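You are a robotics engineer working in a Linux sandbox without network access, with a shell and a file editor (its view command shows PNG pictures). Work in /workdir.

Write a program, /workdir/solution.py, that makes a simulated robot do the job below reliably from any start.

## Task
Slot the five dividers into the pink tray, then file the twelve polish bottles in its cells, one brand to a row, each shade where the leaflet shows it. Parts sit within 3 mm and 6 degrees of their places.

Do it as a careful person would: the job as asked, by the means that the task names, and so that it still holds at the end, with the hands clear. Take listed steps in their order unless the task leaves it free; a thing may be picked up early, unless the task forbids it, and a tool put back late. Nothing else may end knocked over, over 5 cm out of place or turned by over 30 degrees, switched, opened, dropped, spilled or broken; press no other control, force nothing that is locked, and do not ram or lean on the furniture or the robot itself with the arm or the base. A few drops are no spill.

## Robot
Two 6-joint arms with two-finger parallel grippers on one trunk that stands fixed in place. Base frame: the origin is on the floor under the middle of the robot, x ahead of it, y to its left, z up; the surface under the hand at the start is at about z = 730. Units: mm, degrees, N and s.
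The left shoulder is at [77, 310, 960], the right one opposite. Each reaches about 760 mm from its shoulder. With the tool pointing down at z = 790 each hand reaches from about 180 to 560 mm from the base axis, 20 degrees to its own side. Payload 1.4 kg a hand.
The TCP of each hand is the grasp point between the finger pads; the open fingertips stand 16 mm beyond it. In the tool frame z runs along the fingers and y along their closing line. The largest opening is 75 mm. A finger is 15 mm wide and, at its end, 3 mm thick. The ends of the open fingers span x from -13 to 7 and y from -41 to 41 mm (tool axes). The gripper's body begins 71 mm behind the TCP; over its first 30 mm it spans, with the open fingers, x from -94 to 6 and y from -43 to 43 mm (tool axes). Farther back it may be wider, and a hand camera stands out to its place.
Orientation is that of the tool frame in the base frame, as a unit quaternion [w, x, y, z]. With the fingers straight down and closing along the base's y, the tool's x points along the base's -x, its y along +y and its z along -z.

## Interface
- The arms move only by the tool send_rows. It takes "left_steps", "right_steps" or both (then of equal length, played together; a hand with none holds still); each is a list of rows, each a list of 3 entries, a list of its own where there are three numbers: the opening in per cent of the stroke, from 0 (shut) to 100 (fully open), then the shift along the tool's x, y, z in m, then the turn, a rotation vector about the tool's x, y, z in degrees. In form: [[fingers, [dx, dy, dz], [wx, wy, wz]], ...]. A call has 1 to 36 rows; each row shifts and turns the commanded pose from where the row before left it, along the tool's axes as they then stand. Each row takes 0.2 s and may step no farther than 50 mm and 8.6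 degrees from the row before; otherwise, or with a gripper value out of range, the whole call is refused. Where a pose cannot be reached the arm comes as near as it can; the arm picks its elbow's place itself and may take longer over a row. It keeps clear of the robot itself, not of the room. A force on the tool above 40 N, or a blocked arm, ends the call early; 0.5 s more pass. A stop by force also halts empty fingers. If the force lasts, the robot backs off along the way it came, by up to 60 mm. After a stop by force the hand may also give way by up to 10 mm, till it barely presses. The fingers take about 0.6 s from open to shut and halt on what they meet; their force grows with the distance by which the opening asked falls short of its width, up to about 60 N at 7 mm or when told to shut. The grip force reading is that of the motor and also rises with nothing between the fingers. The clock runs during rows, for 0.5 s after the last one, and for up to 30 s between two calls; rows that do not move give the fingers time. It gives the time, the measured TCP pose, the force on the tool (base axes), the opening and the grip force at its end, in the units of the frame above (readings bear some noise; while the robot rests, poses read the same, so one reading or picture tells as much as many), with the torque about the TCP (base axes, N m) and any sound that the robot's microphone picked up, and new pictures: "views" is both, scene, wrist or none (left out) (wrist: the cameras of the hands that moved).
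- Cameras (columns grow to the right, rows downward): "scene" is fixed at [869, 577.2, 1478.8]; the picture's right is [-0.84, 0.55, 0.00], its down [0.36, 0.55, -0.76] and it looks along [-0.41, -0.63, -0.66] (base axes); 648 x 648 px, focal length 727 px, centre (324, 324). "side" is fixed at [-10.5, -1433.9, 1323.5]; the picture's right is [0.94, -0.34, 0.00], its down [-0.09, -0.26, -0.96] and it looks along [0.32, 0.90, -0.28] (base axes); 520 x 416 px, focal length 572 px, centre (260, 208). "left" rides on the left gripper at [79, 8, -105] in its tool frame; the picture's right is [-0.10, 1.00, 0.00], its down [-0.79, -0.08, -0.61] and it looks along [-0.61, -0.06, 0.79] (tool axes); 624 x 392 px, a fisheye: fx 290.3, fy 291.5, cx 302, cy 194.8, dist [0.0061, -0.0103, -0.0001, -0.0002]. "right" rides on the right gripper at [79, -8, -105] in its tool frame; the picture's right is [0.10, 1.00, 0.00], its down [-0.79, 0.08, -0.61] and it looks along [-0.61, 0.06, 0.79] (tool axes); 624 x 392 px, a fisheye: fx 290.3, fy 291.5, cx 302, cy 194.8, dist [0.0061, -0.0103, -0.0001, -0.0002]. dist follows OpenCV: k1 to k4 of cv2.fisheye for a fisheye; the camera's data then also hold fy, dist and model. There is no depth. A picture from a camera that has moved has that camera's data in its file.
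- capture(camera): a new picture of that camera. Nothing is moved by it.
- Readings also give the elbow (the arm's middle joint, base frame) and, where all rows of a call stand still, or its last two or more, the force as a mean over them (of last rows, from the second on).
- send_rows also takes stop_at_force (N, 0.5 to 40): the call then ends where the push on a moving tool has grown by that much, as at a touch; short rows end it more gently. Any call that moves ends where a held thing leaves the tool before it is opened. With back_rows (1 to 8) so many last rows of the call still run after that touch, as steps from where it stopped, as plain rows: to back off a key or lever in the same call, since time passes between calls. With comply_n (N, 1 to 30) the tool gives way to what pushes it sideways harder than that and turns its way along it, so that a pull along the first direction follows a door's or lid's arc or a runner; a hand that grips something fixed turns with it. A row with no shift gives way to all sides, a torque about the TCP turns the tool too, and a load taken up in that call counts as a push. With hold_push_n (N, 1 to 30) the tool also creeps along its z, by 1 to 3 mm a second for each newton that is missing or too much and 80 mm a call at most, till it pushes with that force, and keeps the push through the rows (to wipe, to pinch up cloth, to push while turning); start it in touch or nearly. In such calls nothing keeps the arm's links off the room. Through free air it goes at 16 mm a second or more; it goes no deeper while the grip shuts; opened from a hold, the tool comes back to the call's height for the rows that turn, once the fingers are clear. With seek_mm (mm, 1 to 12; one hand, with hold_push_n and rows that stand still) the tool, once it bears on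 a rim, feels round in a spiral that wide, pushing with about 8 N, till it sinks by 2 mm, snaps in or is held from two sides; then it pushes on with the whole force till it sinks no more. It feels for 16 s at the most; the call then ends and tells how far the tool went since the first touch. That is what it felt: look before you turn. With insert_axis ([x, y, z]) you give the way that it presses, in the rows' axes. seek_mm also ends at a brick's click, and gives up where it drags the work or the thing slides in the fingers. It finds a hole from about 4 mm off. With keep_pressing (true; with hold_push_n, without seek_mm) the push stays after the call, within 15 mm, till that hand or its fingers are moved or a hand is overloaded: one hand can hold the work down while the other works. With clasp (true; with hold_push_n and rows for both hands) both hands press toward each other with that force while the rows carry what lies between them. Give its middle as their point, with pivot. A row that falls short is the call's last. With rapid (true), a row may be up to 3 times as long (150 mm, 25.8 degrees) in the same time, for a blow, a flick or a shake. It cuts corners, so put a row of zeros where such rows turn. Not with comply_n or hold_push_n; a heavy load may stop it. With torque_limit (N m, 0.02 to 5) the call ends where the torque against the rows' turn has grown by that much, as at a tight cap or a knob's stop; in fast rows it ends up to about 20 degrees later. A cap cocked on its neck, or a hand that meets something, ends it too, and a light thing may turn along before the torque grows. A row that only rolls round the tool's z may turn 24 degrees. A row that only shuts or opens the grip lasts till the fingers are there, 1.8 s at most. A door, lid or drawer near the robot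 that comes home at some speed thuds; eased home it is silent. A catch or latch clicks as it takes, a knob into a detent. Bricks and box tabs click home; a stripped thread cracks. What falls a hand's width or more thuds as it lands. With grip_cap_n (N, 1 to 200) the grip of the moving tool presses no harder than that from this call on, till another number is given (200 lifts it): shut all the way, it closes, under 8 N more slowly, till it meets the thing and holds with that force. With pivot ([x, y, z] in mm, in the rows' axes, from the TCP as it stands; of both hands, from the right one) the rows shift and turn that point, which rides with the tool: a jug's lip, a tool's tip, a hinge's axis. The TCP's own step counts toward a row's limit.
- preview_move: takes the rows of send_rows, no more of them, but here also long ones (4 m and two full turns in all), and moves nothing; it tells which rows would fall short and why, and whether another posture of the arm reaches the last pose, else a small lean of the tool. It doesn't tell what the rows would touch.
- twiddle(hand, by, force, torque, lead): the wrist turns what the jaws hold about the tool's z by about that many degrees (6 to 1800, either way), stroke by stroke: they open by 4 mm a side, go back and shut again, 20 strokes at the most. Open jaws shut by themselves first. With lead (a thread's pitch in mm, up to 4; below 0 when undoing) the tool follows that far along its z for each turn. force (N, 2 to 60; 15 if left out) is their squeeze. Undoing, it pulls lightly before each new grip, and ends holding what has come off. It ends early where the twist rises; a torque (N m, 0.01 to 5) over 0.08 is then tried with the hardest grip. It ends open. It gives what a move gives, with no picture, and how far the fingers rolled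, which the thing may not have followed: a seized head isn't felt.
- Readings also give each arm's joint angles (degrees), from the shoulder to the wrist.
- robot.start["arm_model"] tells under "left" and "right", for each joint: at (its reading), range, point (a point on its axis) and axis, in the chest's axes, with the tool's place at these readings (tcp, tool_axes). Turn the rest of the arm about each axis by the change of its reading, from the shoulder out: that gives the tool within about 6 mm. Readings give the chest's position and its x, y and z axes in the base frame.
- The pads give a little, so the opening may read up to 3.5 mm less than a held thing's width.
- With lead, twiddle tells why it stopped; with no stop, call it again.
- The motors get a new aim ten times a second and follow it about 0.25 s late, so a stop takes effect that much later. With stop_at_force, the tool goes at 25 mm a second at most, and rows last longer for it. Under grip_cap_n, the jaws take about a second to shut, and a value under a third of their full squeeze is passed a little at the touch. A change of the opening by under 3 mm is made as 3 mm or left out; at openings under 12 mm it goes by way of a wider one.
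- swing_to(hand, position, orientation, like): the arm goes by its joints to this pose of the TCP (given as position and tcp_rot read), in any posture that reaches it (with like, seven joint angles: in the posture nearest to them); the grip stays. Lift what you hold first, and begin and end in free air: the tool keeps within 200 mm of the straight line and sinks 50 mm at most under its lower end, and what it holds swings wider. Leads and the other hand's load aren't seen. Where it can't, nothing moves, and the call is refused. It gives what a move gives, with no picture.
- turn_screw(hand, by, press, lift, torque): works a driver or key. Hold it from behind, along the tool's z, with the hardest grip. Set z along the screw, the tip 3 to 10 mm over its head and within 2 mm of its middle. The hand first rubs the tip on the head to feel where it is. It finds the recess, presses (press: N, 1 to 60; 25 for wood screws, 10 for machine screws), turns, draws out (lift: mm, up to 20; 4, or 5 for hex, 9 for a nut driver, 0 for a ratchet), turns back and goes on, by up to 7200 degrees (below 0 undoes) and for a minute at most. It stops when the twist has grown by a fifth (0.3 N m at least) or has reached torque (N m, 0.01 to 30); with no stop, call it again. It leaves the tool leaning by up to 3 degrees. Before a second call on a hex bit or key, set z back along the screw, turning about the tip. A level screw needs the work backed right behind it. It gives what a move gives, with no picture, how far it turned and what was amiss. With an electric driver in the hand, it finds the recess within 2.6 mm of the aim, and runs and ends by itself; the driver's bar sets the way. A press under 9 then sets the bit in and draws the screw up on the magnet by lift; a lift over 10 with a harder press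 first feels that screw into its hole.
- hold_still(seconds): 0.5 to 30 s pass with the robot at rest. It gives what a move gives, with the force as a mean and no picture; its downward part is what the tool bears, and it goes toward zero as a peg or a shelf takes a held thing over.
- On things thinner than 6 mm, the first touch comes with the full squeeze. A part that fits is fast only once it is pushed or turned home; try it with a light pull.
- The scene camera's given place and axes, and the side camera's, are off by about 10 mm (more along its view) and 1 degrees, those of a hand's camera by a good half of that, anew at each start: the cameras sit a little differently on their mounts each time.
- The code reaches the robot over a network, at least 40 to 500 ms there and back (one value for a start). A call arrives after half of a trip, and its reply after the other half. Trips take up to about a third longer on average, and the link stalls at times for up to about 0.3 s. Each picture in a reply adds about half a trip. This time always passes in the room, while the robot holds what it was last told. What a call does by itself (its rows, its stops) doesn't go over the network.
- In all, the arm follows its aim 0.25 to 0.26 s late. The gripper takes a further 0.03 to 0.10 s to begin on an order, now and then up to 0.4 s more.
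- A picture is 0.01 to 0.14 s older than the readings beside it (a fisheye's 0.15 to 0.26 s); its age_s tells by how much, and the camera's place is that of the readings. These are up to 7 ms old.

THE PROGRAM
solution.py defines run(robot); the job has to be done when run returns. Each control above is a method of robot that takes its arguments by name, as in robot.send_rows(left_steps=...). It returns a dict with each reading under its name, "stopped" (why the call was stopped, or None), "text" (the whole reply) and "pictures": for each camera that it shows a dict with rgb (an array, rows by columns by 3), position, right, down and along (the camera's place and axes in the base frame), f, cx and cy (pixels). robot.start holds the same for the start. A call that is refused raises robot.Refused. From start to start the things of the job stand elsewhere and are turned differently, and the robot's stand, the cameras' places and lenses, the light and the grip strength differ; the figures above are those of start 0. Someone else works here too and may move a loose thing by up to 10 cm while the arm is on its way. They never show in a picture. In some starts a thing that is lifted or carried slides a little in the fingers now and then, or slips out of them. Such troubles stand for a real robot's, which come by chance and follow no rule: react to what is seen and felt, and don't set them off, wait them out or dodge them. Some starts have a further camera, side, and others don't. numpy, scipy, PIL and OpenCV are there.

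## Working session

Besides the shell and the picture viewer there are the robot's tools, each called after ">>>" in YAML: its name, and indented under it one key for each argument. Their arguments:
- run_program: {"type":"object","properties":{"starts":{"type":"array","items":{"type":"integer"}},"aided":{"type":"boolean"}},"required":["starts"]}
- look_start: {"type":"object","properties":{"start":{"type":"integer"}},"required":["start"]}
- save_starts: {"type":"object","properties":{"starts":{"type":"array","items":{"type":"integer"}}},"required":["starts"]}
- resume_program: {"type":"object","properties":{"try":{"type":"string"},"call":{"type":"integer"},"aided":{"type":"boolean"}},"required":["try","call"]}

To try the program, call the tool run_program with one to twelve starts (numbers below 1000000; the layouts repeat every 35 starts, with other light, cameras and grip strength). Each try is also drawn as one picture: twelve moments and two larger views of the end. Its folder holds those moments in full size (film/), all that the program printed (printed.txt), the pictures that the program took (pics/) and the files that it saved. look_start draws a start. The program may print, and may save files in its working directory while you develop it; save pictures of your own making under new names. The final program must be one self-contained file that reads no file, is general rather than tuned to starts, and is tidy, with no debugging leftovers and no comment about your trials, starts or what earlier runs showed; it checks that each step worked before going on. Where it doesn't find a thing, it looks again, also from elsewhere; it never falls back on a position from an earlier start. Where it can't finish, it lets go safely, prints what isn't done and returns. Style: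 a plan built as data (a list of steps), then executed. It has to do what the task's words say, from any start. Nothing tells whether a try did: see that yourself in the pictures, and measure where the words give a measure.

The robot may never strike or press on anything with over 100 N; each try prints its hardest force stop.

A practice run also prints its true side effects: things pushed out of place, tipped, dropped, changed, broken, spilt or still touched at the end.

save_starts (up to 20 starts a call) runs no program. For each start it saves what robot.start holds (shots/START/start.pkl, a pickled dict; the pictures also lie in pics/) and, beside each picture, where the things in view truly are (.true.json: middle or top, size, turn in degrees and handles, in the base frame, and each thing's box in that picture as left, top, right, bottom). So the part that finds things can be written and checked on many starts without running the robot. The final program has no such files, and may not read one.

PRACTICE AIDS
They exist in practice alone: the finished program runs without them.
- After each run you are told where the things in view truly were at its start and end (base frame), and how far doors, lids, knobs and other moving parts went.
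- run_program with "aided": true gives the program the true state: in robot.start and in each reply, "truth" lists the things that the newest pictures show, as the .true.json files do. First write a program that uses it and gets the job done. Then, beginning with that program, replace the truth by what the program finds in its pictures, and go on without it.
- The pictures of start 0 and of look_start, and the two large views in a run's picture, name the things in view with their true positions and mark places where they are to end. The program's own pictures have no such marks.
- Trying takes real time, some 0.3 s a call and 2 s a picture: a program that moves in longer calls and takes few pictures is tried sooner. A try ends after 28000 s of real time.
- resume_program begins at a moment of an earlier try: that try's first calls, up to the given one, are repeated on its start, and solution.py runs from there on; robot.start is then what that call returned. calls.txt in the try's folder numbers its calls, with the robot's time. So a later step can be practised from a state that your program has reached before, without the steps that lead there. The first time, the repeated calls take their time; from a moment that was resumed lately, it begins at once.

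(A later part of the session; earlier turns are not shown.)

```bash
cd /workdir && ls && wc -l src/*.py && cat src/o_worker.py
```

```text
__pycache__
ba.py
ba0.pkl
bm.py
build.py
cache
dbg.py
ik.py
inst.py
ja.py
kin.py
ld.py
lib.py
mont.py
pics
plot.py
poses.pkl
rec.py
runs
shots
solution.py
src
start0
sv.py
t1.py
t10.py
t11.py
t12.py
t13.py
t14.py
t15.py
t16.py
t17.py
t18.py
t19.py
t2.py
t20.py
t21.py
t22.py
t23.py
t24.py
t25.py
t26.py
t3.py
t30.py
t31.py
t32.py
t33.py
t34.py
t35.py
t36.py
t37.py
t38.py
t39.py
t4.py
t40.py
t41.py
t42.py
t43.py
t44.py
t45.py
t46.py
t47.py
t48.py
t49.py
t5.py
t50.py
t51.py
t52.py
t53.py
t54.py
t55.py
t56.py
t6.py
t7.py
t8.py
t9.py
t_col.py
top.py
tr.py
v
x_collect.py
x_dbg.py
x_div.py
x_fric.py
x_probe.py
x_survey.py
xlib.py
  174 src/a_geometry.py
  138 src/b_view.py
  115 src/c_board.py
   85 src/d_hand.py
  150 src/e_arm.py
  130 src/f_table.py
   49 src/g_solids.py
   77 src/h_things.py
   82 src/i_divider.py
  200 src/j_bottle.py
   76 src/k_leaflet.py
  102 src/l_search.py
  139 src/m_space.py
  129 src/n_scene.py
  247 src/o_worker.py
 1893 total
# ------------------------------------------------------------------ working

TOUR = (((-70, -70), 75, 290, 5), ((-60, -190), 10, 360, 5), ((20, -330), -35, 300, 10),
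        ((190, -250), -10, 330, 15), ((140, -30), 45, 300, 15), ((270, -90), 0, 320, 30))


class Lost(Mishap):
    """A thing is not where it was seen last."""


class Worker:
    """Looks at the table and moves things on it, one arm at a time."""

    def __init__(self, robot):
        self.robot, self.table = robot, Table(robot)
        self.arms = [Arm(robot, name) for name in SIDES]
        self.scene = self.busy = self.held = self.hold = None

    # ---- getting about

    def travel(self, arm, q, opening, solids, load=()):
        if self.busy not in (None, arm):
            self.park(solids)
        self.busy = arm
        stations = route(arm, q, max(opening, 0), solids, load)
        if stations is None:
            raise Mishap(f'the {arm.name} arm has no free way')
        arm.swing(stations, opening)

    def park(self, solids):
        if self.busy:
            self.travel(self.busy, rest_joints(self.busy), self.busy.opening, solids)
            self.busy = None

    def recover(self, arm):
        """Raise a hand that was stopped, and set anew what its rows count from."""
        arm.glide(raised(arm.pose, HOVER), 8)
        arm.jump(np.clip(arm.q, SAFE_LOW, SAFE_HIGH))

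    # ---- looking

    def look(self, arm):
        view = self.table.look(arm)
        self.remember([view])
        log('look',arm.name,'b%.2f t%.2f'%(view.match['board'].share,view.match['tray'].share),'trim',difference(arm.pose,arm.pose_at(arm.link)),'tray',difference(self.table.tray,self.table.board)[[0,1,5]]) #DBG
        return view

    def remember(self, views):
        self.scene.follow_tray()
        for thing in self.scene.things:
            if thing.pose is not None and thing is not self.held:
                thing.views = closest(thing.views + [view for view in views if view.placed], thing.middle, 8)

    def tour(self, stops):
        """Views from high over the table, by both arms; a stop is a point on the board and how to look at it."""
        board, views = self.table.board, []
        solids = [block([-900, -900, -100], [900, 900, 94]).placed(board), block([230, -900, 0], [900, 900, 300]).placed(board)]
        for arm in sorted(self.arms, key=lambda arm: arm is not self.busy):
            pictures = []
            for (x, y), azimuth, distance, tilt in stops:
                for q in vantages(arm, apply(board, np.array([x, y * arm.side, 20])), azimuth * arm.side, distance, tilt, solids)[:1]:
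                    self.travel(arm, q, STROKE, solids)
                    pictures.append((self.table.capture(arm.name), arm.link))
            if not arm.errors.records:
                arm.mount = fit_mount([view for view, _ in pictures], arm.mount)
            views += [self.table.place_by_hand(view, arm, q) for view, q in pictures]
        return [view for view in views if view.placed]

    def find_things(self, views):
        """Look in the views for everything that isn't seen to be in its place."""
        scene, table = self.scene, self.table
        scene.follow_tray()
        sought = [thing for thing in scene.things if not scene.is_seated(thing)]
        dividers = [thing for thing in sought if isinstance(thing.shape, Divider)]
        poses = find_bottles([thing.name for thing in sought if thing not in dividers], views, table, scene.sheet)
        for divider, pose in zip(dividers, find_dividers(views, table, [divider.shape for divider in dividers])):
            if pose is not None:
                poses[divider.name] = divider.shape.fit(pose, views, table)[0]
        for thing in sought:
            thing.pose, thing.views, thing.examined = poses.get(thing.name), [], False
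            log('found',thing.name,None if thing.pose is None else (thing.middle,thing.pose[:3,2])) #DBG
        self.remember(views)

    def recognise(self, thing, views):
        """Fit a thing's pose to fresh views; raises Lost where they don't show it."""
        pose, match = thing.shape.fit(thing.pose, views, self.table)
        log('recognise',thing.name,difference(pose,thing.pose),'%.2f'%match.share,match.expected) #DBG
        if match.share < 0.25:
            thing.pose = None
            raise Lost(f'the {thing.name} is not where it was')
        thing.pose = pose

    def visit(self, arm, point, swing, distance, tilt):
        """Look at a point from a direction that is swung aside from the arm's own; None where it can't."""
        solids = self.scene.solids()
        for q in vantages(arm, point, bearing(point - shoulder(arm.side)) + swing, distance, tilt, solids)[:1]:
            self.travel(arm, q, STROKE, solids)
            return self.look(arm)

    def nearest_arm(self, point):
        return min(self.arms, key=lambda arm: np.linalg.norm(point - shoulder(arm.side)) - 60 * (arm is self.busy))

    def examine(self, bottle):
        """Look at a bottle from several sides, to tell just how it lies or how its faces are turned."""
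        arm = self.nearest_arm(bottle.middle)
        views = [view for swing in (-50, 0, 50) if (view := self.visit(arm, bottle.middle, swing, 170, 20))]
        self.recognise(bottle, views)
        if is_upright(bottle.pose):
            bottle.pose = bottle.shape.fit_faces(bottle.pose, bottle.views)
            log('faces',bottle.name,'%.1f'%bearing(bottle.pose[:3,0]),np.array([v.scale_at(bottle.middle) for v in bottle.views])) #DBG
        bottle.examined = True

    # ---- handling

    def take(self, move):
        """Shut the fingers on a thing; tells whether it was where the move had been planned for."""
        thing, arm, grip = move.thing, move.arm, move.grip
        planned = thing.pose
        self.travel(arm, arm.joints_for(raised(planned @ grip.taking, HOVER)), grip.opening, self.scene.solids())
        self.recognise(thing, [self.look(arm)])
        if np.linalg.norm(difference(thing.pose @ grip.taking, planned @ grip.taking)) > 8:
            return False
        arm.glide(thing.pose @ grip.taking, 6)
        self.hold = inverse(grip.holding) @ inverse(thing.pose @ grip.taking) @ thing.pose
        miss = difference(inverse(thing.pose @ grip.taking) @ arm.pose, np.eye(4))
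        self.hold = inverse(nudged(np.eye(4), miss * [1, 0, 1, 0, 1, 0])) @ self.hold
        arm.set_fingers(0)
        log('take',thing.name,'miss',miss,'width %.1f/%.1f'%(arm.width,grip.width)) #DBG
        if not max(0.6, grip.width - 5) < arm.width < grip.width + 4:
            self.release(arm, grip)
            thing.examined = False
            raise Mishap(f'the fingers missed the {thing.name}')
        self.held = thing
        return True

    def release(self, arm, grip):
        self.held = None
        arm.set_fingers(grip.opening)
        arm.glide(raised(arm.pose, HOVER), 7)

    def watch(self, arm):
        """Look at the held thing and at what lies below it."""
        view = self.look(arm)
        pose, match = self.held.shape.fit_held(view.tool @ self.hold, view)
        log('held',difference(inverse(view.tool)@pose@inverse(self.hold),np.eye(4)),'%.2f'%match.share,match.expected,'w %.1f'%arm.width) #DBG
        if match.share > 0.25:
            self.hold = inverse(view.tool) @ pose
        return view

    def bring(self, move, target):
        """Carry the held thing over a target and let it down there, aiming anew from each picture."""
        thing, arm, shape, table = move.thing, move.arm, move.thing.shape, self.table
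        in_tray = table.in_tray(target[:3, 3])
        local = inverse(table.tray) @ target

        def aim(height):
            return raised(table.tray @ local if in_tray else target, height)

        def error(height):
            return apply(arm.pose @ self.hold, shape.ends) - apply(aim(height), shape.ends)

        load = [carried(self.hold, solid.balls()) for solid in shape.solids]
        self.travel(arm, arm.joints_for(aim(shape.descent[0]) @ inverse(self.hold)), 0, self.scene.solids(thing), load)
        view = self.watch(arm)
        log('over',error(shape.descent[0]).ravel()) #DBG
        if in_tray and not view.has_tray or np.abs(error(shape.descent[0])).max() > 12:
            raise Mishap('the tray is not where it was')
        for height in shape.descent[1:]:
            for attempt in range(4):
                arm.glide(aim(height) @ inverse(self.hold), 4)
                self.watch(arm)
                off = error(max(height, 0))
                log('down',height,off.ravel()) #DBG
                if np.linalg.norm(off[:, :2], axis=1).max() < (shape.aim + 0.3 * attempt if in_tray else 6) and off[:, 2].max() < 2.5:
                    break
                arm.glide(raised(arm.pose, 14), 7)
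            else:
                raise Mishap(f'the {thing.name} would not go in')

    def carry(self, move):
        thing, arm = move.thing, move.arm
        log('MOVE',thing.name,arm.name,'%.1f'%move.cost,'grip',move.grip.holding[:3,3],move.grip.holding[:3,2],'to',move.target[:3,3],move.target[:3,2]) #DBG
        if not self.take(move):
            return
        if thing is self.scene.tray:
            arm.glide(move.target @ inverse(self.hold), 3)
            self.table.tray = arm.pose @ self.hold
            self.table.tray = flat_pose(*self.table.tray[:2, 3], BOARD_TOP, bearing(self.table.tray[:3, 0]))
        else:
            arm.glide(raised(arm.pose, HOVER), 7)
            self.bring(move, move.target)
        thing.pose, thing.views = arm.pose @ self.hold, []
        self.release(arm, move.grip)
        self.recognise(thing, [self.look(arm)])
        thing.examined = self.table.in_tray(thing.middle)

    def put_in_place(self, thing):
        """Move a thing, and what is in its way, till it is seen to be in its place; tells whether it is."""
        for _ in range(12):
            if self.scene.is_seated(thing):
                log('SEATED',thing.name,np.array(self.scene.misplacement(thing))) #DBG
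                return True
            try:
                if thing.pose is None:
                    self.find_things(self.tour(TOUR))
                    continue
                if isinstance(thing.shape, Bottle) and not thing.examined and not (is_upright(thing.pose) and len(thing.shape.turns) > 4):
                    self.examine(thing)
                move = self.scene.next_move(thing)
                if move is None:
                    return False
                self.carry(move)
            except Mishap as mishap:
                log('MISHAP',mishap) #DBG
                print('MISHAP',self.robot.n,mishap) #DBG
                if self.held:
                    self.release(self.busy, move.grip)
                    thing.pose = None
                self.recover(self.busy)
        return False

    def get_ready(self):
        for arm in sorted(self.arms, key=lambda arm: -arm.side * arm.pose[1, 3]):
            arm.jump(rest_joints(arm))
        if not self.table.locate(View(self.robot.start['pictures']['scene'])):
            self.table.locate(self.table.capture('scene'))
        views = self.tour(TOUR)
        scene = self.scene = Scene(self.table, self.arms)
        scene.sheet = LEAFLET.find(views, self.table.board)
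        rows = LEAFLET.read(views, scene.sheet)
        scene.things = [Thing(f'divider {k + 1}', shape, place=place) for k, (shape, place) in enumerate(SLOTS)]
        for row, names in enumerate(rows):
            columns = sorted(range(4), key=lambda column: abs((self.table.tray @ cell(row, column))[1, 3]))
            scene.things += [Thing(names[column], BOTTLES[names[column]], place=cell(row, column)) for column in columns]
        self.find_things(views)
        scene.feet = [foot.placed(thing.pose) for thing in scene.things[:len(SLOTS)] if thing.pose is not None for foot in thing.shape.feet]


def run(robot):
    robot = debug(robot) #DBG
    worker = Worker(robot)
    worker.get_ready()
    for thing in worker.scene.things:
        if not worker.put_in_place(thing):
            print('Not done:', thing.name)
    worker.park(worker.scene.solids())
    finish(worker) #DBG
```

```bash
cd /workdir && cat src/n_scene.py src/m_space.py src/e_arm.py
```

```text
# ---------------------------------------------------------- what is where

SLOTS = [(LONG, flat_pose(x, 0, TRAY_FLOOR, 90)) for x in (PITCH / 2, -PITCH / 2)]
SLOTS += [(SHORT, flat_pose(0, y, TRAY_FLOOR, 0)) for y in (0, PITCH, -PITCH)]
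EASY, DETOUR = 14.0, 6.0


def cell(row, column):
    """A bottle's place in the tray's frame; rows count from the back, columns from the left."""
    return flat_pose((1 - row) * PITCH, (1.5 - column) * PITCH, TRAY_FLOOR, 90)


class Tray:
    """The tray as a thing that can be drawn nearer by one of its walls."""
    middle = TRAY_HEIGHT / 2 * Z
    solids = [Solid.upright(np.where(out[:2], TRAY_WALL / 2, TRAY_HALF), 0, TRAY_HEIGHT, 0, out[:2] * (TRAY_HALF - TRAY_WALL / 2))
              for out in FACES]

    def grips(self, pose):
        x, side, tilt = grid([-PITCH, 0], [-1, 1], np.arange(0, 46, 5)).T
        poses = pinch(np.c_[x, side * (TRAY_HALF[1] - TRAY_WALL / 2), 0 * x] + (TRAY_HEIGHT - 6) * Z, 0, tilt, 6)
        return Grips(poses, poses, np.full(len(poses), TRAY_WALL), tilt / 15)

    def fit(self, pose, views, table):
        return table.tray, views[-1].match['tray']


class Scene:
    """The things on the table as they were last seen, and how to move one among the others."""

    def __init__(self, table, arms):
        self.table, self.arms = table, arms
        self.tray, self.home = Thing('tray', Tray(), table.tray), table.tray
        self.sheet, self.things, self.feet = None, [], []

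    def follow_tray(self):
        """Let the things in the tray go along with what was last learnt of its place."""
        for thing in self.things:
            if thing.pose is not None and box_distance(thing.middle, self.tray.pose, TRAY_HALF) < 0:
                thing.pose = self.table.tray @ inverse(self.tray.pose) @ thing.pose
        self.tray.pose = self.table.tray

    def solids(self, *without):
        ground = [block([-900, -900, -100], [900, 900, MAT_TOP - BOARD_TOP]), block([*-BOARD_HALF, -100], [*BOARD_HALF, 0])]
        known = [thing for thing in (self.tray, *self.things) if thing.pose is not None and thing not in without]
        return ([solid.placed(self.table.board) for solid in ground] + [solid.placed(self.sheet) for solid in Leaflet.solids]
                + self.feet + [solid for thing in known for solid in thing.solids])

    def loose_bottles(self):
        return [thing for thing in self.things
                if isinstance(thing.shape, Bottle) and thing.pose is not None and not self.table.in_tray(thing.middle)]

    def misplacement(self, thing):
        """How far a thing is from its place, in millimetres and in degrees."""
        centred = shift(thing.shape.middle)
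        steps = [difference(thing.pose @ centred, self.table.tray @ thing.place @ turn(2, k) @ centred) for k in thing.shape.turns]
        if len(steps) > 4:
            return np.linalg.norm(steps[0][:3]), np.degrees(np.arccos(min(thing.pose[2, 2], 1)))
        return np.linalg.norm(steps[0][:3]), min(np.linalg.norm(step[3:]) for step in steps)

    def is_seated(self, thing):
        return thing.pose is not None and np.less(self.misplacement(thing), (2.2, 4)).all()

    def free_spots(self, thing, radius):
        """Points on the board with nothing else within a radius."""
        points = apply(self.table.board, grid(np.arange(-130, 131, 26), np.arange(-255, 256, 30), [0]))
        balls = np.concatenate([points[:, None] + [10 * Z, 35 * Z, 60 * Z], np.zeros((len(points), 3, 1))], -1)
        return points[(clearance(balls, self.solids(thing)[2:], 99) > radius) & ~self.table.in_tray(points)]

    def standing_places(self, thing, step):
        return (shift(self.free_spots(thing, 32))[:, None] @ turn(2, np.arange(0, 360, step))).reshape(-1, 4, 4)

    def lying_places(self, thing):
        middles = shift(self.free_spots(thing, 55) + thing.shape.brand.half[1] * Z)[:, None] @ turn(2, np.arange(0, 360, 30))
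        return middles.reshape(-1, 4, 4) @ turn(1, 90) @ shift(-thing.shape.middle)

    def picks(self, thing, solids):
        """A thing's grips, and the cost of taking it in each by each arm."""
        grips = thing.shape.grips(thing.pose)
        return grips, grips.cost + work_costs(self.arms, thing.pose @ grips.taking, grips.opening, solids, True)

    def own_move(self, thing, solids, tray):
        """The first move of the easiest way that stands a thing up or takes it to its place in a tray, or None."""
        grips, picks = self.picks(thing, solids)
        upright = is_upright(thing.pose)
        goals = tray @ thing.place @ turn(2, thing.shape.turns) if upright else self.standing_places(thing, 30)
        move = choose_move(self.arms, thing, grips, picks, goals, solids)
        if isinstance(thing.shape, Divider) or not np.isfinite(picks).any() or move and move.cost < EASY:
            return move
        stops = self.standing_places(thing, 20) if upright else self.lying_places(thing)
        some_goals = goals[::len(goals) // 40 | 1, None]
        onward = work_costs(self.arms, some_goals @ grips.holding, grips.opening, solids, upright | (grips.cost < 1)).min(1)
        detour = choose_move(self.arms, thing, grips, picks, stops, solids, onward + grips.cost + DETOUR)
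        return min(filter(None, (move, detour)), key=lambda move: move.cost, default=None)

    def tray_move(self, thing, without):
        """A move that draws the tray within reach for a thing and leaves it near where it was found, or None."""
        solids = self.solids(self.tray, thing, *without)
        targets = [self.home @ shift([-pull, 0, 0]) for pull in (0, 20, 30, 40)]
        moves = [(move.cost + 2 * k, k) for k, target in enumerate(targets) if (move := self.own_move(thing, solids, target))]
        if not moves or np.linalg.norm(difference(targets[min(moves)[1]], self.tray.pose)) < 6:
            return None
        solids = self.solids(self.tray, *without)
        return choose_move(self.arms, self.tray, *self.picks(self.tray, solids), targets[min(moves)[1]][None], solids)

    def clearing_move(self, bottle, sweep):
        """A move that takes a bottle out of the way of balls, or None."""
        solids = self.solids(bottle)
        if not is_upright(bottle.pose):
            return self.own_move(bottle, solids, self.table.tray)
        places = self.standing_places(bottle, 30)
        apart = np.linalg.norm(places[:, None, :2, 3] - sweep[:, :2], axis=-1) - sweep[:, 3]
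        return choose_move(self.arms, bottle, *self.picks(bottle, solids), places[apart.min(1) > 40], solids)

    def next_move(self, thing):
        """The next move toward getting a thing to its place: its own, or that of the tray or of a bottle in the way."""
        move = self.own_move(thing, self.solids(thing), self.table.tray)
        if move:
            return move
        others = [bottle for bottle in self.loose_bottles() if bottle is not thing]
        move = self.own_move(thing, self.solids(thing, *others), self.table.tray)
        if move is None and is_upright(thing.pose):
            move = self.tray_move(thing, others)
        if move is None:
            return None
        sweep = move.sweep()
        gap, bottle = min(((clearance(sweep[None], other.solids)[0], other) for other in others),
                          key=lambda pair: pair[0], default=(99, None))
        return self.clearing_move(bottle, sweep) if gap < 6 else move
# ---------------------------------------------------------------- planning

SAFE_LOW, SAFE_HIGH = JOINT_LOW + [3, 3, 22, 3, 3, 3], JOINT_HIGH - 3
HOVER = 36.0
TRAVEL_ROOM = 14.0


def strain(q):
    """Cost of joint angles near their limits, infinite beyond them."""
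    slack = np.minimum(q - SAFE_LOW, SAFE_HIGH - q)
    cost = (np.exp(-np.maximum(slack, 0) / [6, 6, 16, 6, 6, 6]) * [2, 2, 4, 2, 2, 2]).sum(-1)
    return np.where(slack.min(-1) < 0, np.inf, cost)


def raised(T, height):
    return shift(height * Z) @ T


def room(arm, q, width, solids, load=()):
    """Least distance of an arm at joint angles q (n, 6), with balls that it carries, from the solids and its stand."""
    frames = links(arm.side, q)
    balls = np.concatenate([*(carried(frames[k], balls) for k, balls in LINK_BALLS.items()),
                            *(carried(frames[-1], balls) for balls in (hand_balls(arm.side, width), *load))], 1)
    return np.minimum(clearance(balls, STAND), clearance(carried(arm.pose_at(q) @ inverse(frames[-1]), balls), solids))


def route(arm, goal, width, solids, load=()):
    """Joint angles to pass through on a free way to the goal, or None."""
    ends = np.array([arm.link, goal])
    end_points, end_room = forward(arm.side, ends)[:, :3, 3], room(arm, ends, width, solids, load)
    free = {}

    def is_free(a, b):
        key = (a.tobytes(), b.tobytes())
        if key not in free:
            q = np.linspace(a, b, int(np.abs(b - a).max() / 1.5) + 2)
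            apart = np.linalg.norm(forward(arm.side, q)[:, None, :3, 3] - end_points, axis=-1)
            needed = np.minimum((end_room - 2 + 0.1 * apart).min(1), TRAVEL_ROOM)
            free[key] = all((room(arm, q[k::3], width, solids, load) >= needed[k::3]).all() for k in range(min(3, len(q))))
        return free[key]

    def detours(q):
        pose = forward(arm.side, q)
        inward = -heading(bearing(pose[:3, 3] - shoulder(arm.side)))
        up, back = grid([0, 25, 55, 90, 140], [0, 25, 60, 120]).T[:, 1:, None]
        joints = backward(arm.side, shift(up * Z + back * inward) @ pose)
        return [q, *joints[np.isfinite(strain(joints))]]

    ways = [(ends[0], a, b, ends[1]) for a in detours(ends[0]) for b in detours(ends[1])]
    lengths = np.linalg.norm(np.diff(forward(arm.side, np.array(ways))[..., :3, 3], axis=1), axis=-1).sum(1)
    for k in np.argsort(lengths):
        start, a, b, end = ways[k]
        if is_free(start, a) and is_free(b, end) and is_free(a, b):
            return [q for before, q in zip(ways[k], ways[k][1:]) if np.any(q != before)]
    return None


def rest_joints(arm):
    outward = -45 * arm.side
    return backward(arm.side, hand_pose(shoulder(arm.side) + 290 * heading(outward) + 20 * Z, outward))


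def vantages(arm, point, azimuth, distance, tilt, solids):
    """Joint angles at which the hand's camera has a point in clear view, those nearest the wishes first."""
    swing, lean, farther = grid(np.arange(-90, 91, 15), np.arange(-20, 61, 10), [0, 40, 80, 140]).T
    poses = hand_pose(0 * X, azimuth + swing, lean)
    sight = arm.mount[:3, 3] + (distance + farther)[:, None] * unit([-0.38, 0, 1])
    q = arm.joints_for(shift(point - np.einsum('nij,nj->ni', poses[:, :3, :3], sight)) @ poses)
    cost = strain(q) + np.abs(swing) / 20 + np.abs(lean - tilt) / 12 + farther / 30
    q = q[np.argsort(cost)[:np.isfinite(cost).sum()]]
    return q[room(arm, q, STROKE, solids) > TRAVEL_ROOM] if len(q) else q


@dataclass
class Move:
    """How a thing gets somewhere: by which arm, in which grip, and to which pose."""
    thing: Thing
    arm: Arm
    grip: Grips
    target: np.ndarray
    cost: float

    def sweep(self):
        """Balls that fill the hand where it takes the thing and where it leaves it, and the thing there."""
        tools = np.array([self.thing.pose @ self.grip.taking, self.target @ self.grip.holding])
        hand = carried(np.concatenate([tools, raised(tools, HOVER)]), hand_balls(self.arm.side, self.grip.opening))
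        return np.vstack([*hand, *(solid.placed(self.target).balls() for solid in self.thing.shape.solids)])


def reach_costs(arms, tools, wanted):
    """Rough cost, for each arm, of reaching tool poses; only the wanted ones are examined."""
    wanted = np.broadcast_to(wanted, (len(arms),) + tools.shape[:-2])
    costs = np.full(wanted.shape, np.inf)
    for arm, cost, chosen in zip(arms, costs, wanted):
        cost[chosen] = strain(arm.joints_for(tools[chosen], 0))
    return costs


def work_costs(arms, tools, openings, solids, wanted):
    """Cost, for each arm, of working at tool poses among the solids, and of hovering over them."""
    wanted, openings = np.broadcast_to(wanted, (len(arms),) + tools.shape[:-2]), np.broadcast_to(openings, tools.shape[:-2])
    costs = np.full((len(arms), openings.size), np.inf)
    tools, openings = tools.reshape(-1, 4, 4), openings.ravel()
    for arm, cost, chosen in zip(arms, costs, wanted):
        chosen = np.flatnonzero(chosen)
        for batch in np.array_split(chosen, len(chosen) // 300 + 1):
            cost[batch] = 0
            for height in (0, HOVER):
                if len(batch):
                    q = arm.joints_for(raised(tools[batch], height))
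                    cost[batch] += strain(q) / 2
                    q, batch = q[np.isfinite(cost[batch])], batch[np.isfinite(cost[batch])]
                if len(batch):
                    least = room(arm, q, openings[batch], solids)
                    cost[batch] += np.where(least < 1.5, np.inf, 8 * np.exp(-np.abs(least) / 4))
                    batch = batch[np.isfinite(cost[batch])]
    return costs.reshape(wanted.shape)


def choose_move(arms, thing, grips, picks, targets, solids, onward=None):
    """The easiest move to one of the targets, or None.

    picks is the cost of taking the thing by each arm in each grip, onward that of finishing from the target."""
    ends = [picks] if onward is None else [picks, onward]
    wanted = np.isfinite(ends).any(0)[:, None]

    def totals(costs):
        return sum((end[:, None] + costs).min((0, 2)) for end in ends)

    rough = np.concatenate([totals(reach_costs(arms, batch[:, None] @ grips.holding, wanted))
                            for batch in np.array_split(targets, len(targets) // 100 + 1)])
    order = np.argsort(rough)[:np.isfinite(rough).sum()]
    for batch in np.array_split(order, len(order) // 16 + 1)[:12] if len(order) else ():
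        costs = work_costs(arms, targets[batch, None] @ grips.holding, grips.opening, solids, wanted)
        best = totals(costs).argmin()
        if np.isfinite(totals(costs)[best]):
            arm, grip = np.unravel_index((picks + costs[:, best]).argmin(), picks.shape)
            return Move(thing, arms[arm], grips[grip], targets[batch[best]], totals(costs)[best])
    return None
# --------------------------------------------------------------------- arm

LAG_RISING, LAG_FALLING = np.array([[0.27, 0.77, 0.48, 0.5, 0.53, 0.42], [0.27, 1.3, 1.2, 0.69, 0.53, 0.42]])
GEAR_PLAY = np.array([0.14, 0.04, 0.0, 0.04, 0.09, 0.04])


class Mishap(Exception):
    """A step did not go as it should; the things that it concerned have to be looked at again."""


class Errors:
    """Gaussian-process model of how far the hand truly is from where its motors say."""
    SPREAD = np.r_[25, 25, 8, 0.5, 0.5, [2.0] * 6, [1.0] * 3]
    LOCAL = ((35.0, 1.0, 0.12), (8.0, 0.7, 0.07))
    MEMORY = 70

    def __init__(self, side):
        self.side = side
        self.records, self.usual = [], np.zeros(3)
        self.joints, self.weights, self.precision = np.zeros((0, 6)), np.zeros(0), np.zeros((0, 0))

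    def features(self, q):
        tool = forward(self.side, q)
        stand = lever(tool[..., :3, 3] - shoulder(self.side))[..., :5]
        hand = np.concatenate([tool[..., :3, :3], 0 * tool[..., :3, :3]], -2)
        return np.concatenate([stand, jacobian(self.side, q), hand], -1) * self.SPREAD

    def covariance(self, a, b):
        Fa, Fb = (self.features(q).reshape(-1, len(self.SPREAD)) for q in (a, b))
        apart = np.square(a[:, None] - b).sum(-1)
        return Fa @ Fb.T + sum(np.kron(np.exp(-apart / (2 * span ** 2)), np.diag(np.repeat([mm, degrees], 3) ** 2))
                               for span, mm, degrees in self.LOCAL)

    def learn(self, q, offset, doubt):
        self.records.append((q, offset, doubt))
        if len(self.records) > self.MEMORY:
            del self.records[self.MEMORY // 4]
        joints, offsets, doubts = zip(*self.records)
        self.joints, self.usual = np.array(joints), np.median(offsets, 0)[:3]
        self.precision = np.linalg.inv(self.covariance(self.joints, self.joints) + block_diag(*doubts))
        self.weights = self.precision @ np.concatenate(offsets)

    def offset(self, q):
        rows, weights = q.reshape(-1, 6), self.weights.reshape(-1, 6)
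        out = self.features(rows) @ np.einsum('nij,ni->j', self.features(self.joints), weights)
        apart = np.square(rows[:, None] - self.joints).sum(-1)
        for span, mm, degrees in self.LOCAL:
            out += np.exp(-apart / (2 * span ** 2)) @ weights * np.repeat([mm, degrees], 3) ** 2
        return out.reshape(q.shape)

    def doubt(self, q):
        shared = self.covariance(q[None], self.joints)
        return self.covariance(q[None], q[None]) - shared @ self.precision @ shared.T


class Arm:
    """One arm: its readings, what it was last told, and where its hand truly is."""

    def __init__(self, robot, name):
        self.robot, self.name, self.side = robot, name, SIDES[name]
        self.errors = Errors(self.side)
        self.link, self.trim = np.zeros(6), np.eye(4)
        self.read(robot.start)
        self.told = forward(self.side, self.q)
        self.opening = STROKE
        self.mount = inverse(forward(self.side, self.q)) @ View(robot.start['pictures'][name]).pose

    def read(self, reply):
        q = np.array(reply[f'{self.name}_joint angles'], float)[[0, 1, 3, 4, 5, 6]]
        miss = np.array(reply[f'{self.name}_position']) - forward(self.side, q)[:3, 3]
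        J = jacobian(self.side, q)[:3]
        self.q = q + J.T @ np.linalg.solve(J @ J.T + 8 * np.eye(3), miss)
        self.link = np.clip(self.link, self.q - GEAR_PLAY, self.q + GEAR_PLAY)
        self.width = reply[f'{self.name}_width']

    def pose_at(self, q):
        return nudged(forward(self.side, q), self.errors.offset(q))

    @property
    def pose(self):
        """Where the hand is, by the model of its errors and by what its camera saw last."""
        return self.trim @ self.pose_at(self.link)

    def joints_for(self, T, rounds=2):
        q = backward(self.side, shift(-self.errors.usual) @ T)
        for _ in range(rounds):
            q = backward(self.side, nudged(T, -self.errors.offset(q)))
        return q

    def jump(self, q):
        """Let the robot go to these joint angles by itself, which also sets anew what its rows count from."""
        pose = forward(self.side, q)
        reply = self.robot.swing_to(hand=self.name, position=pose[:3, 3].tolist(), like=np.insert(q, 2, 0).tolist(),
                                    orientation=np.roll(Rotation.from_matrix(pose[:3, :3]).as_quat(), 1).tolist())
        self.read(reply)
        self.told, self.trim = pose, np.eye(4)

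    def send(self, commands, opening=None, **options):
        """Play joint commands, one to a row; raises Mishap where the arm was stopped or fell short."""
        self.opening = self.opening if opening is None else float(np.clip(opening, 0, STROKE))
        rows = []
        for pose in forward(self.side, np.array(commands)):
            whole = difference(pose, self.told)
            for parts in range(int(max(np.linalg.norm(whole[:3]) / 49, np.linalg.norm(whole[3:]) / 8.5)) + 1, 0, -1):
                along, about = (difference(pose, self.told) / parts).reshape(2, 3) @ self.told[:3, :3]
                along, about = along.round(1), about.round(2)
                rows.append([100 * self.opening / STROKE, (along / 1000).tolist(), about.tolist()])
                self.told = self.told @ nudged(np.eye(4), np.r_[along, about])
        for first in range(0, len(rows), 36):
            reply = self.robot.send_rows(**{f'{self.name}_steps': rows[first:first + 36]}, **options)
            self.read(reply)
            if reply['stopped'] or 'out of reach' in reply['text']:
                self.told = forward(self.side, self.q)
                raise Mishap(f'the {self.name} arm stopped short: {reply["stopped"] or "out of reach"}')

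    def follow(self, path, opening=None, **options):
        """Pass along a path of joint angles, leading each moving joint by what its friction holds back."""
        path = np.array(path)
        still = np.abs(path - self.link).max(0) < 0.1
        link, lead, commands = self.link, np.zeros(6), []
        for q in path:
            moving = np.abs(q - link) > 0.02
            lead = np.where(moving, np.where(q > link, LAG_RISING + GEAR_PLAY, -LAG_FALLING - GEAR_PLAY), lead)
            link = np.where(moving, q, link)
            commands.append(np.where(still, self.q, q + lead))
        self.send(commands + commands[-1:], opening, **options)

    def glide(self, goal, pace=5.0):
        """Take the hand straight to a pose nearby, by so many millimetres a row."""
        start = self.pose
        step = difference(goal, start)
        rows = int(max(np.linalg.norm(step[:3]), 3 * np.linalg.norm(step[3:])) / pace) + 1
        self.follow(self.joints_for(inverse(self.trim) @ nudged(start, np.arange(1, rows + 1)[:, None] / rows * step), 3))

    def swing(self, stations, opening=None):
        """Go by the joints through these angles, slowing at each."""
        path, self.trim = [self.link], np.eye(4)
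        for q in stations:
            step = difference(forward(self.side, q), forward(self.side, path[-1]))
            rows = max(np.linalg.norm(step[:3]) / 45, np.linalg.norm(step[3:]) / 8, np.abs(q - path[-1]).max() / 12)
            path += list(path[-1] + eased(int(1.5 * rows) + 3)[:, None] * (q - path[-1]))
        self.follow(path, opening)

    def set_fingers(self, opening):
        self.send([self.q] * 4, opening)


def eased(rows):
    t = np.arange(1, rows + 1) / rows
    return t * t * (3 - 2 * t)
```

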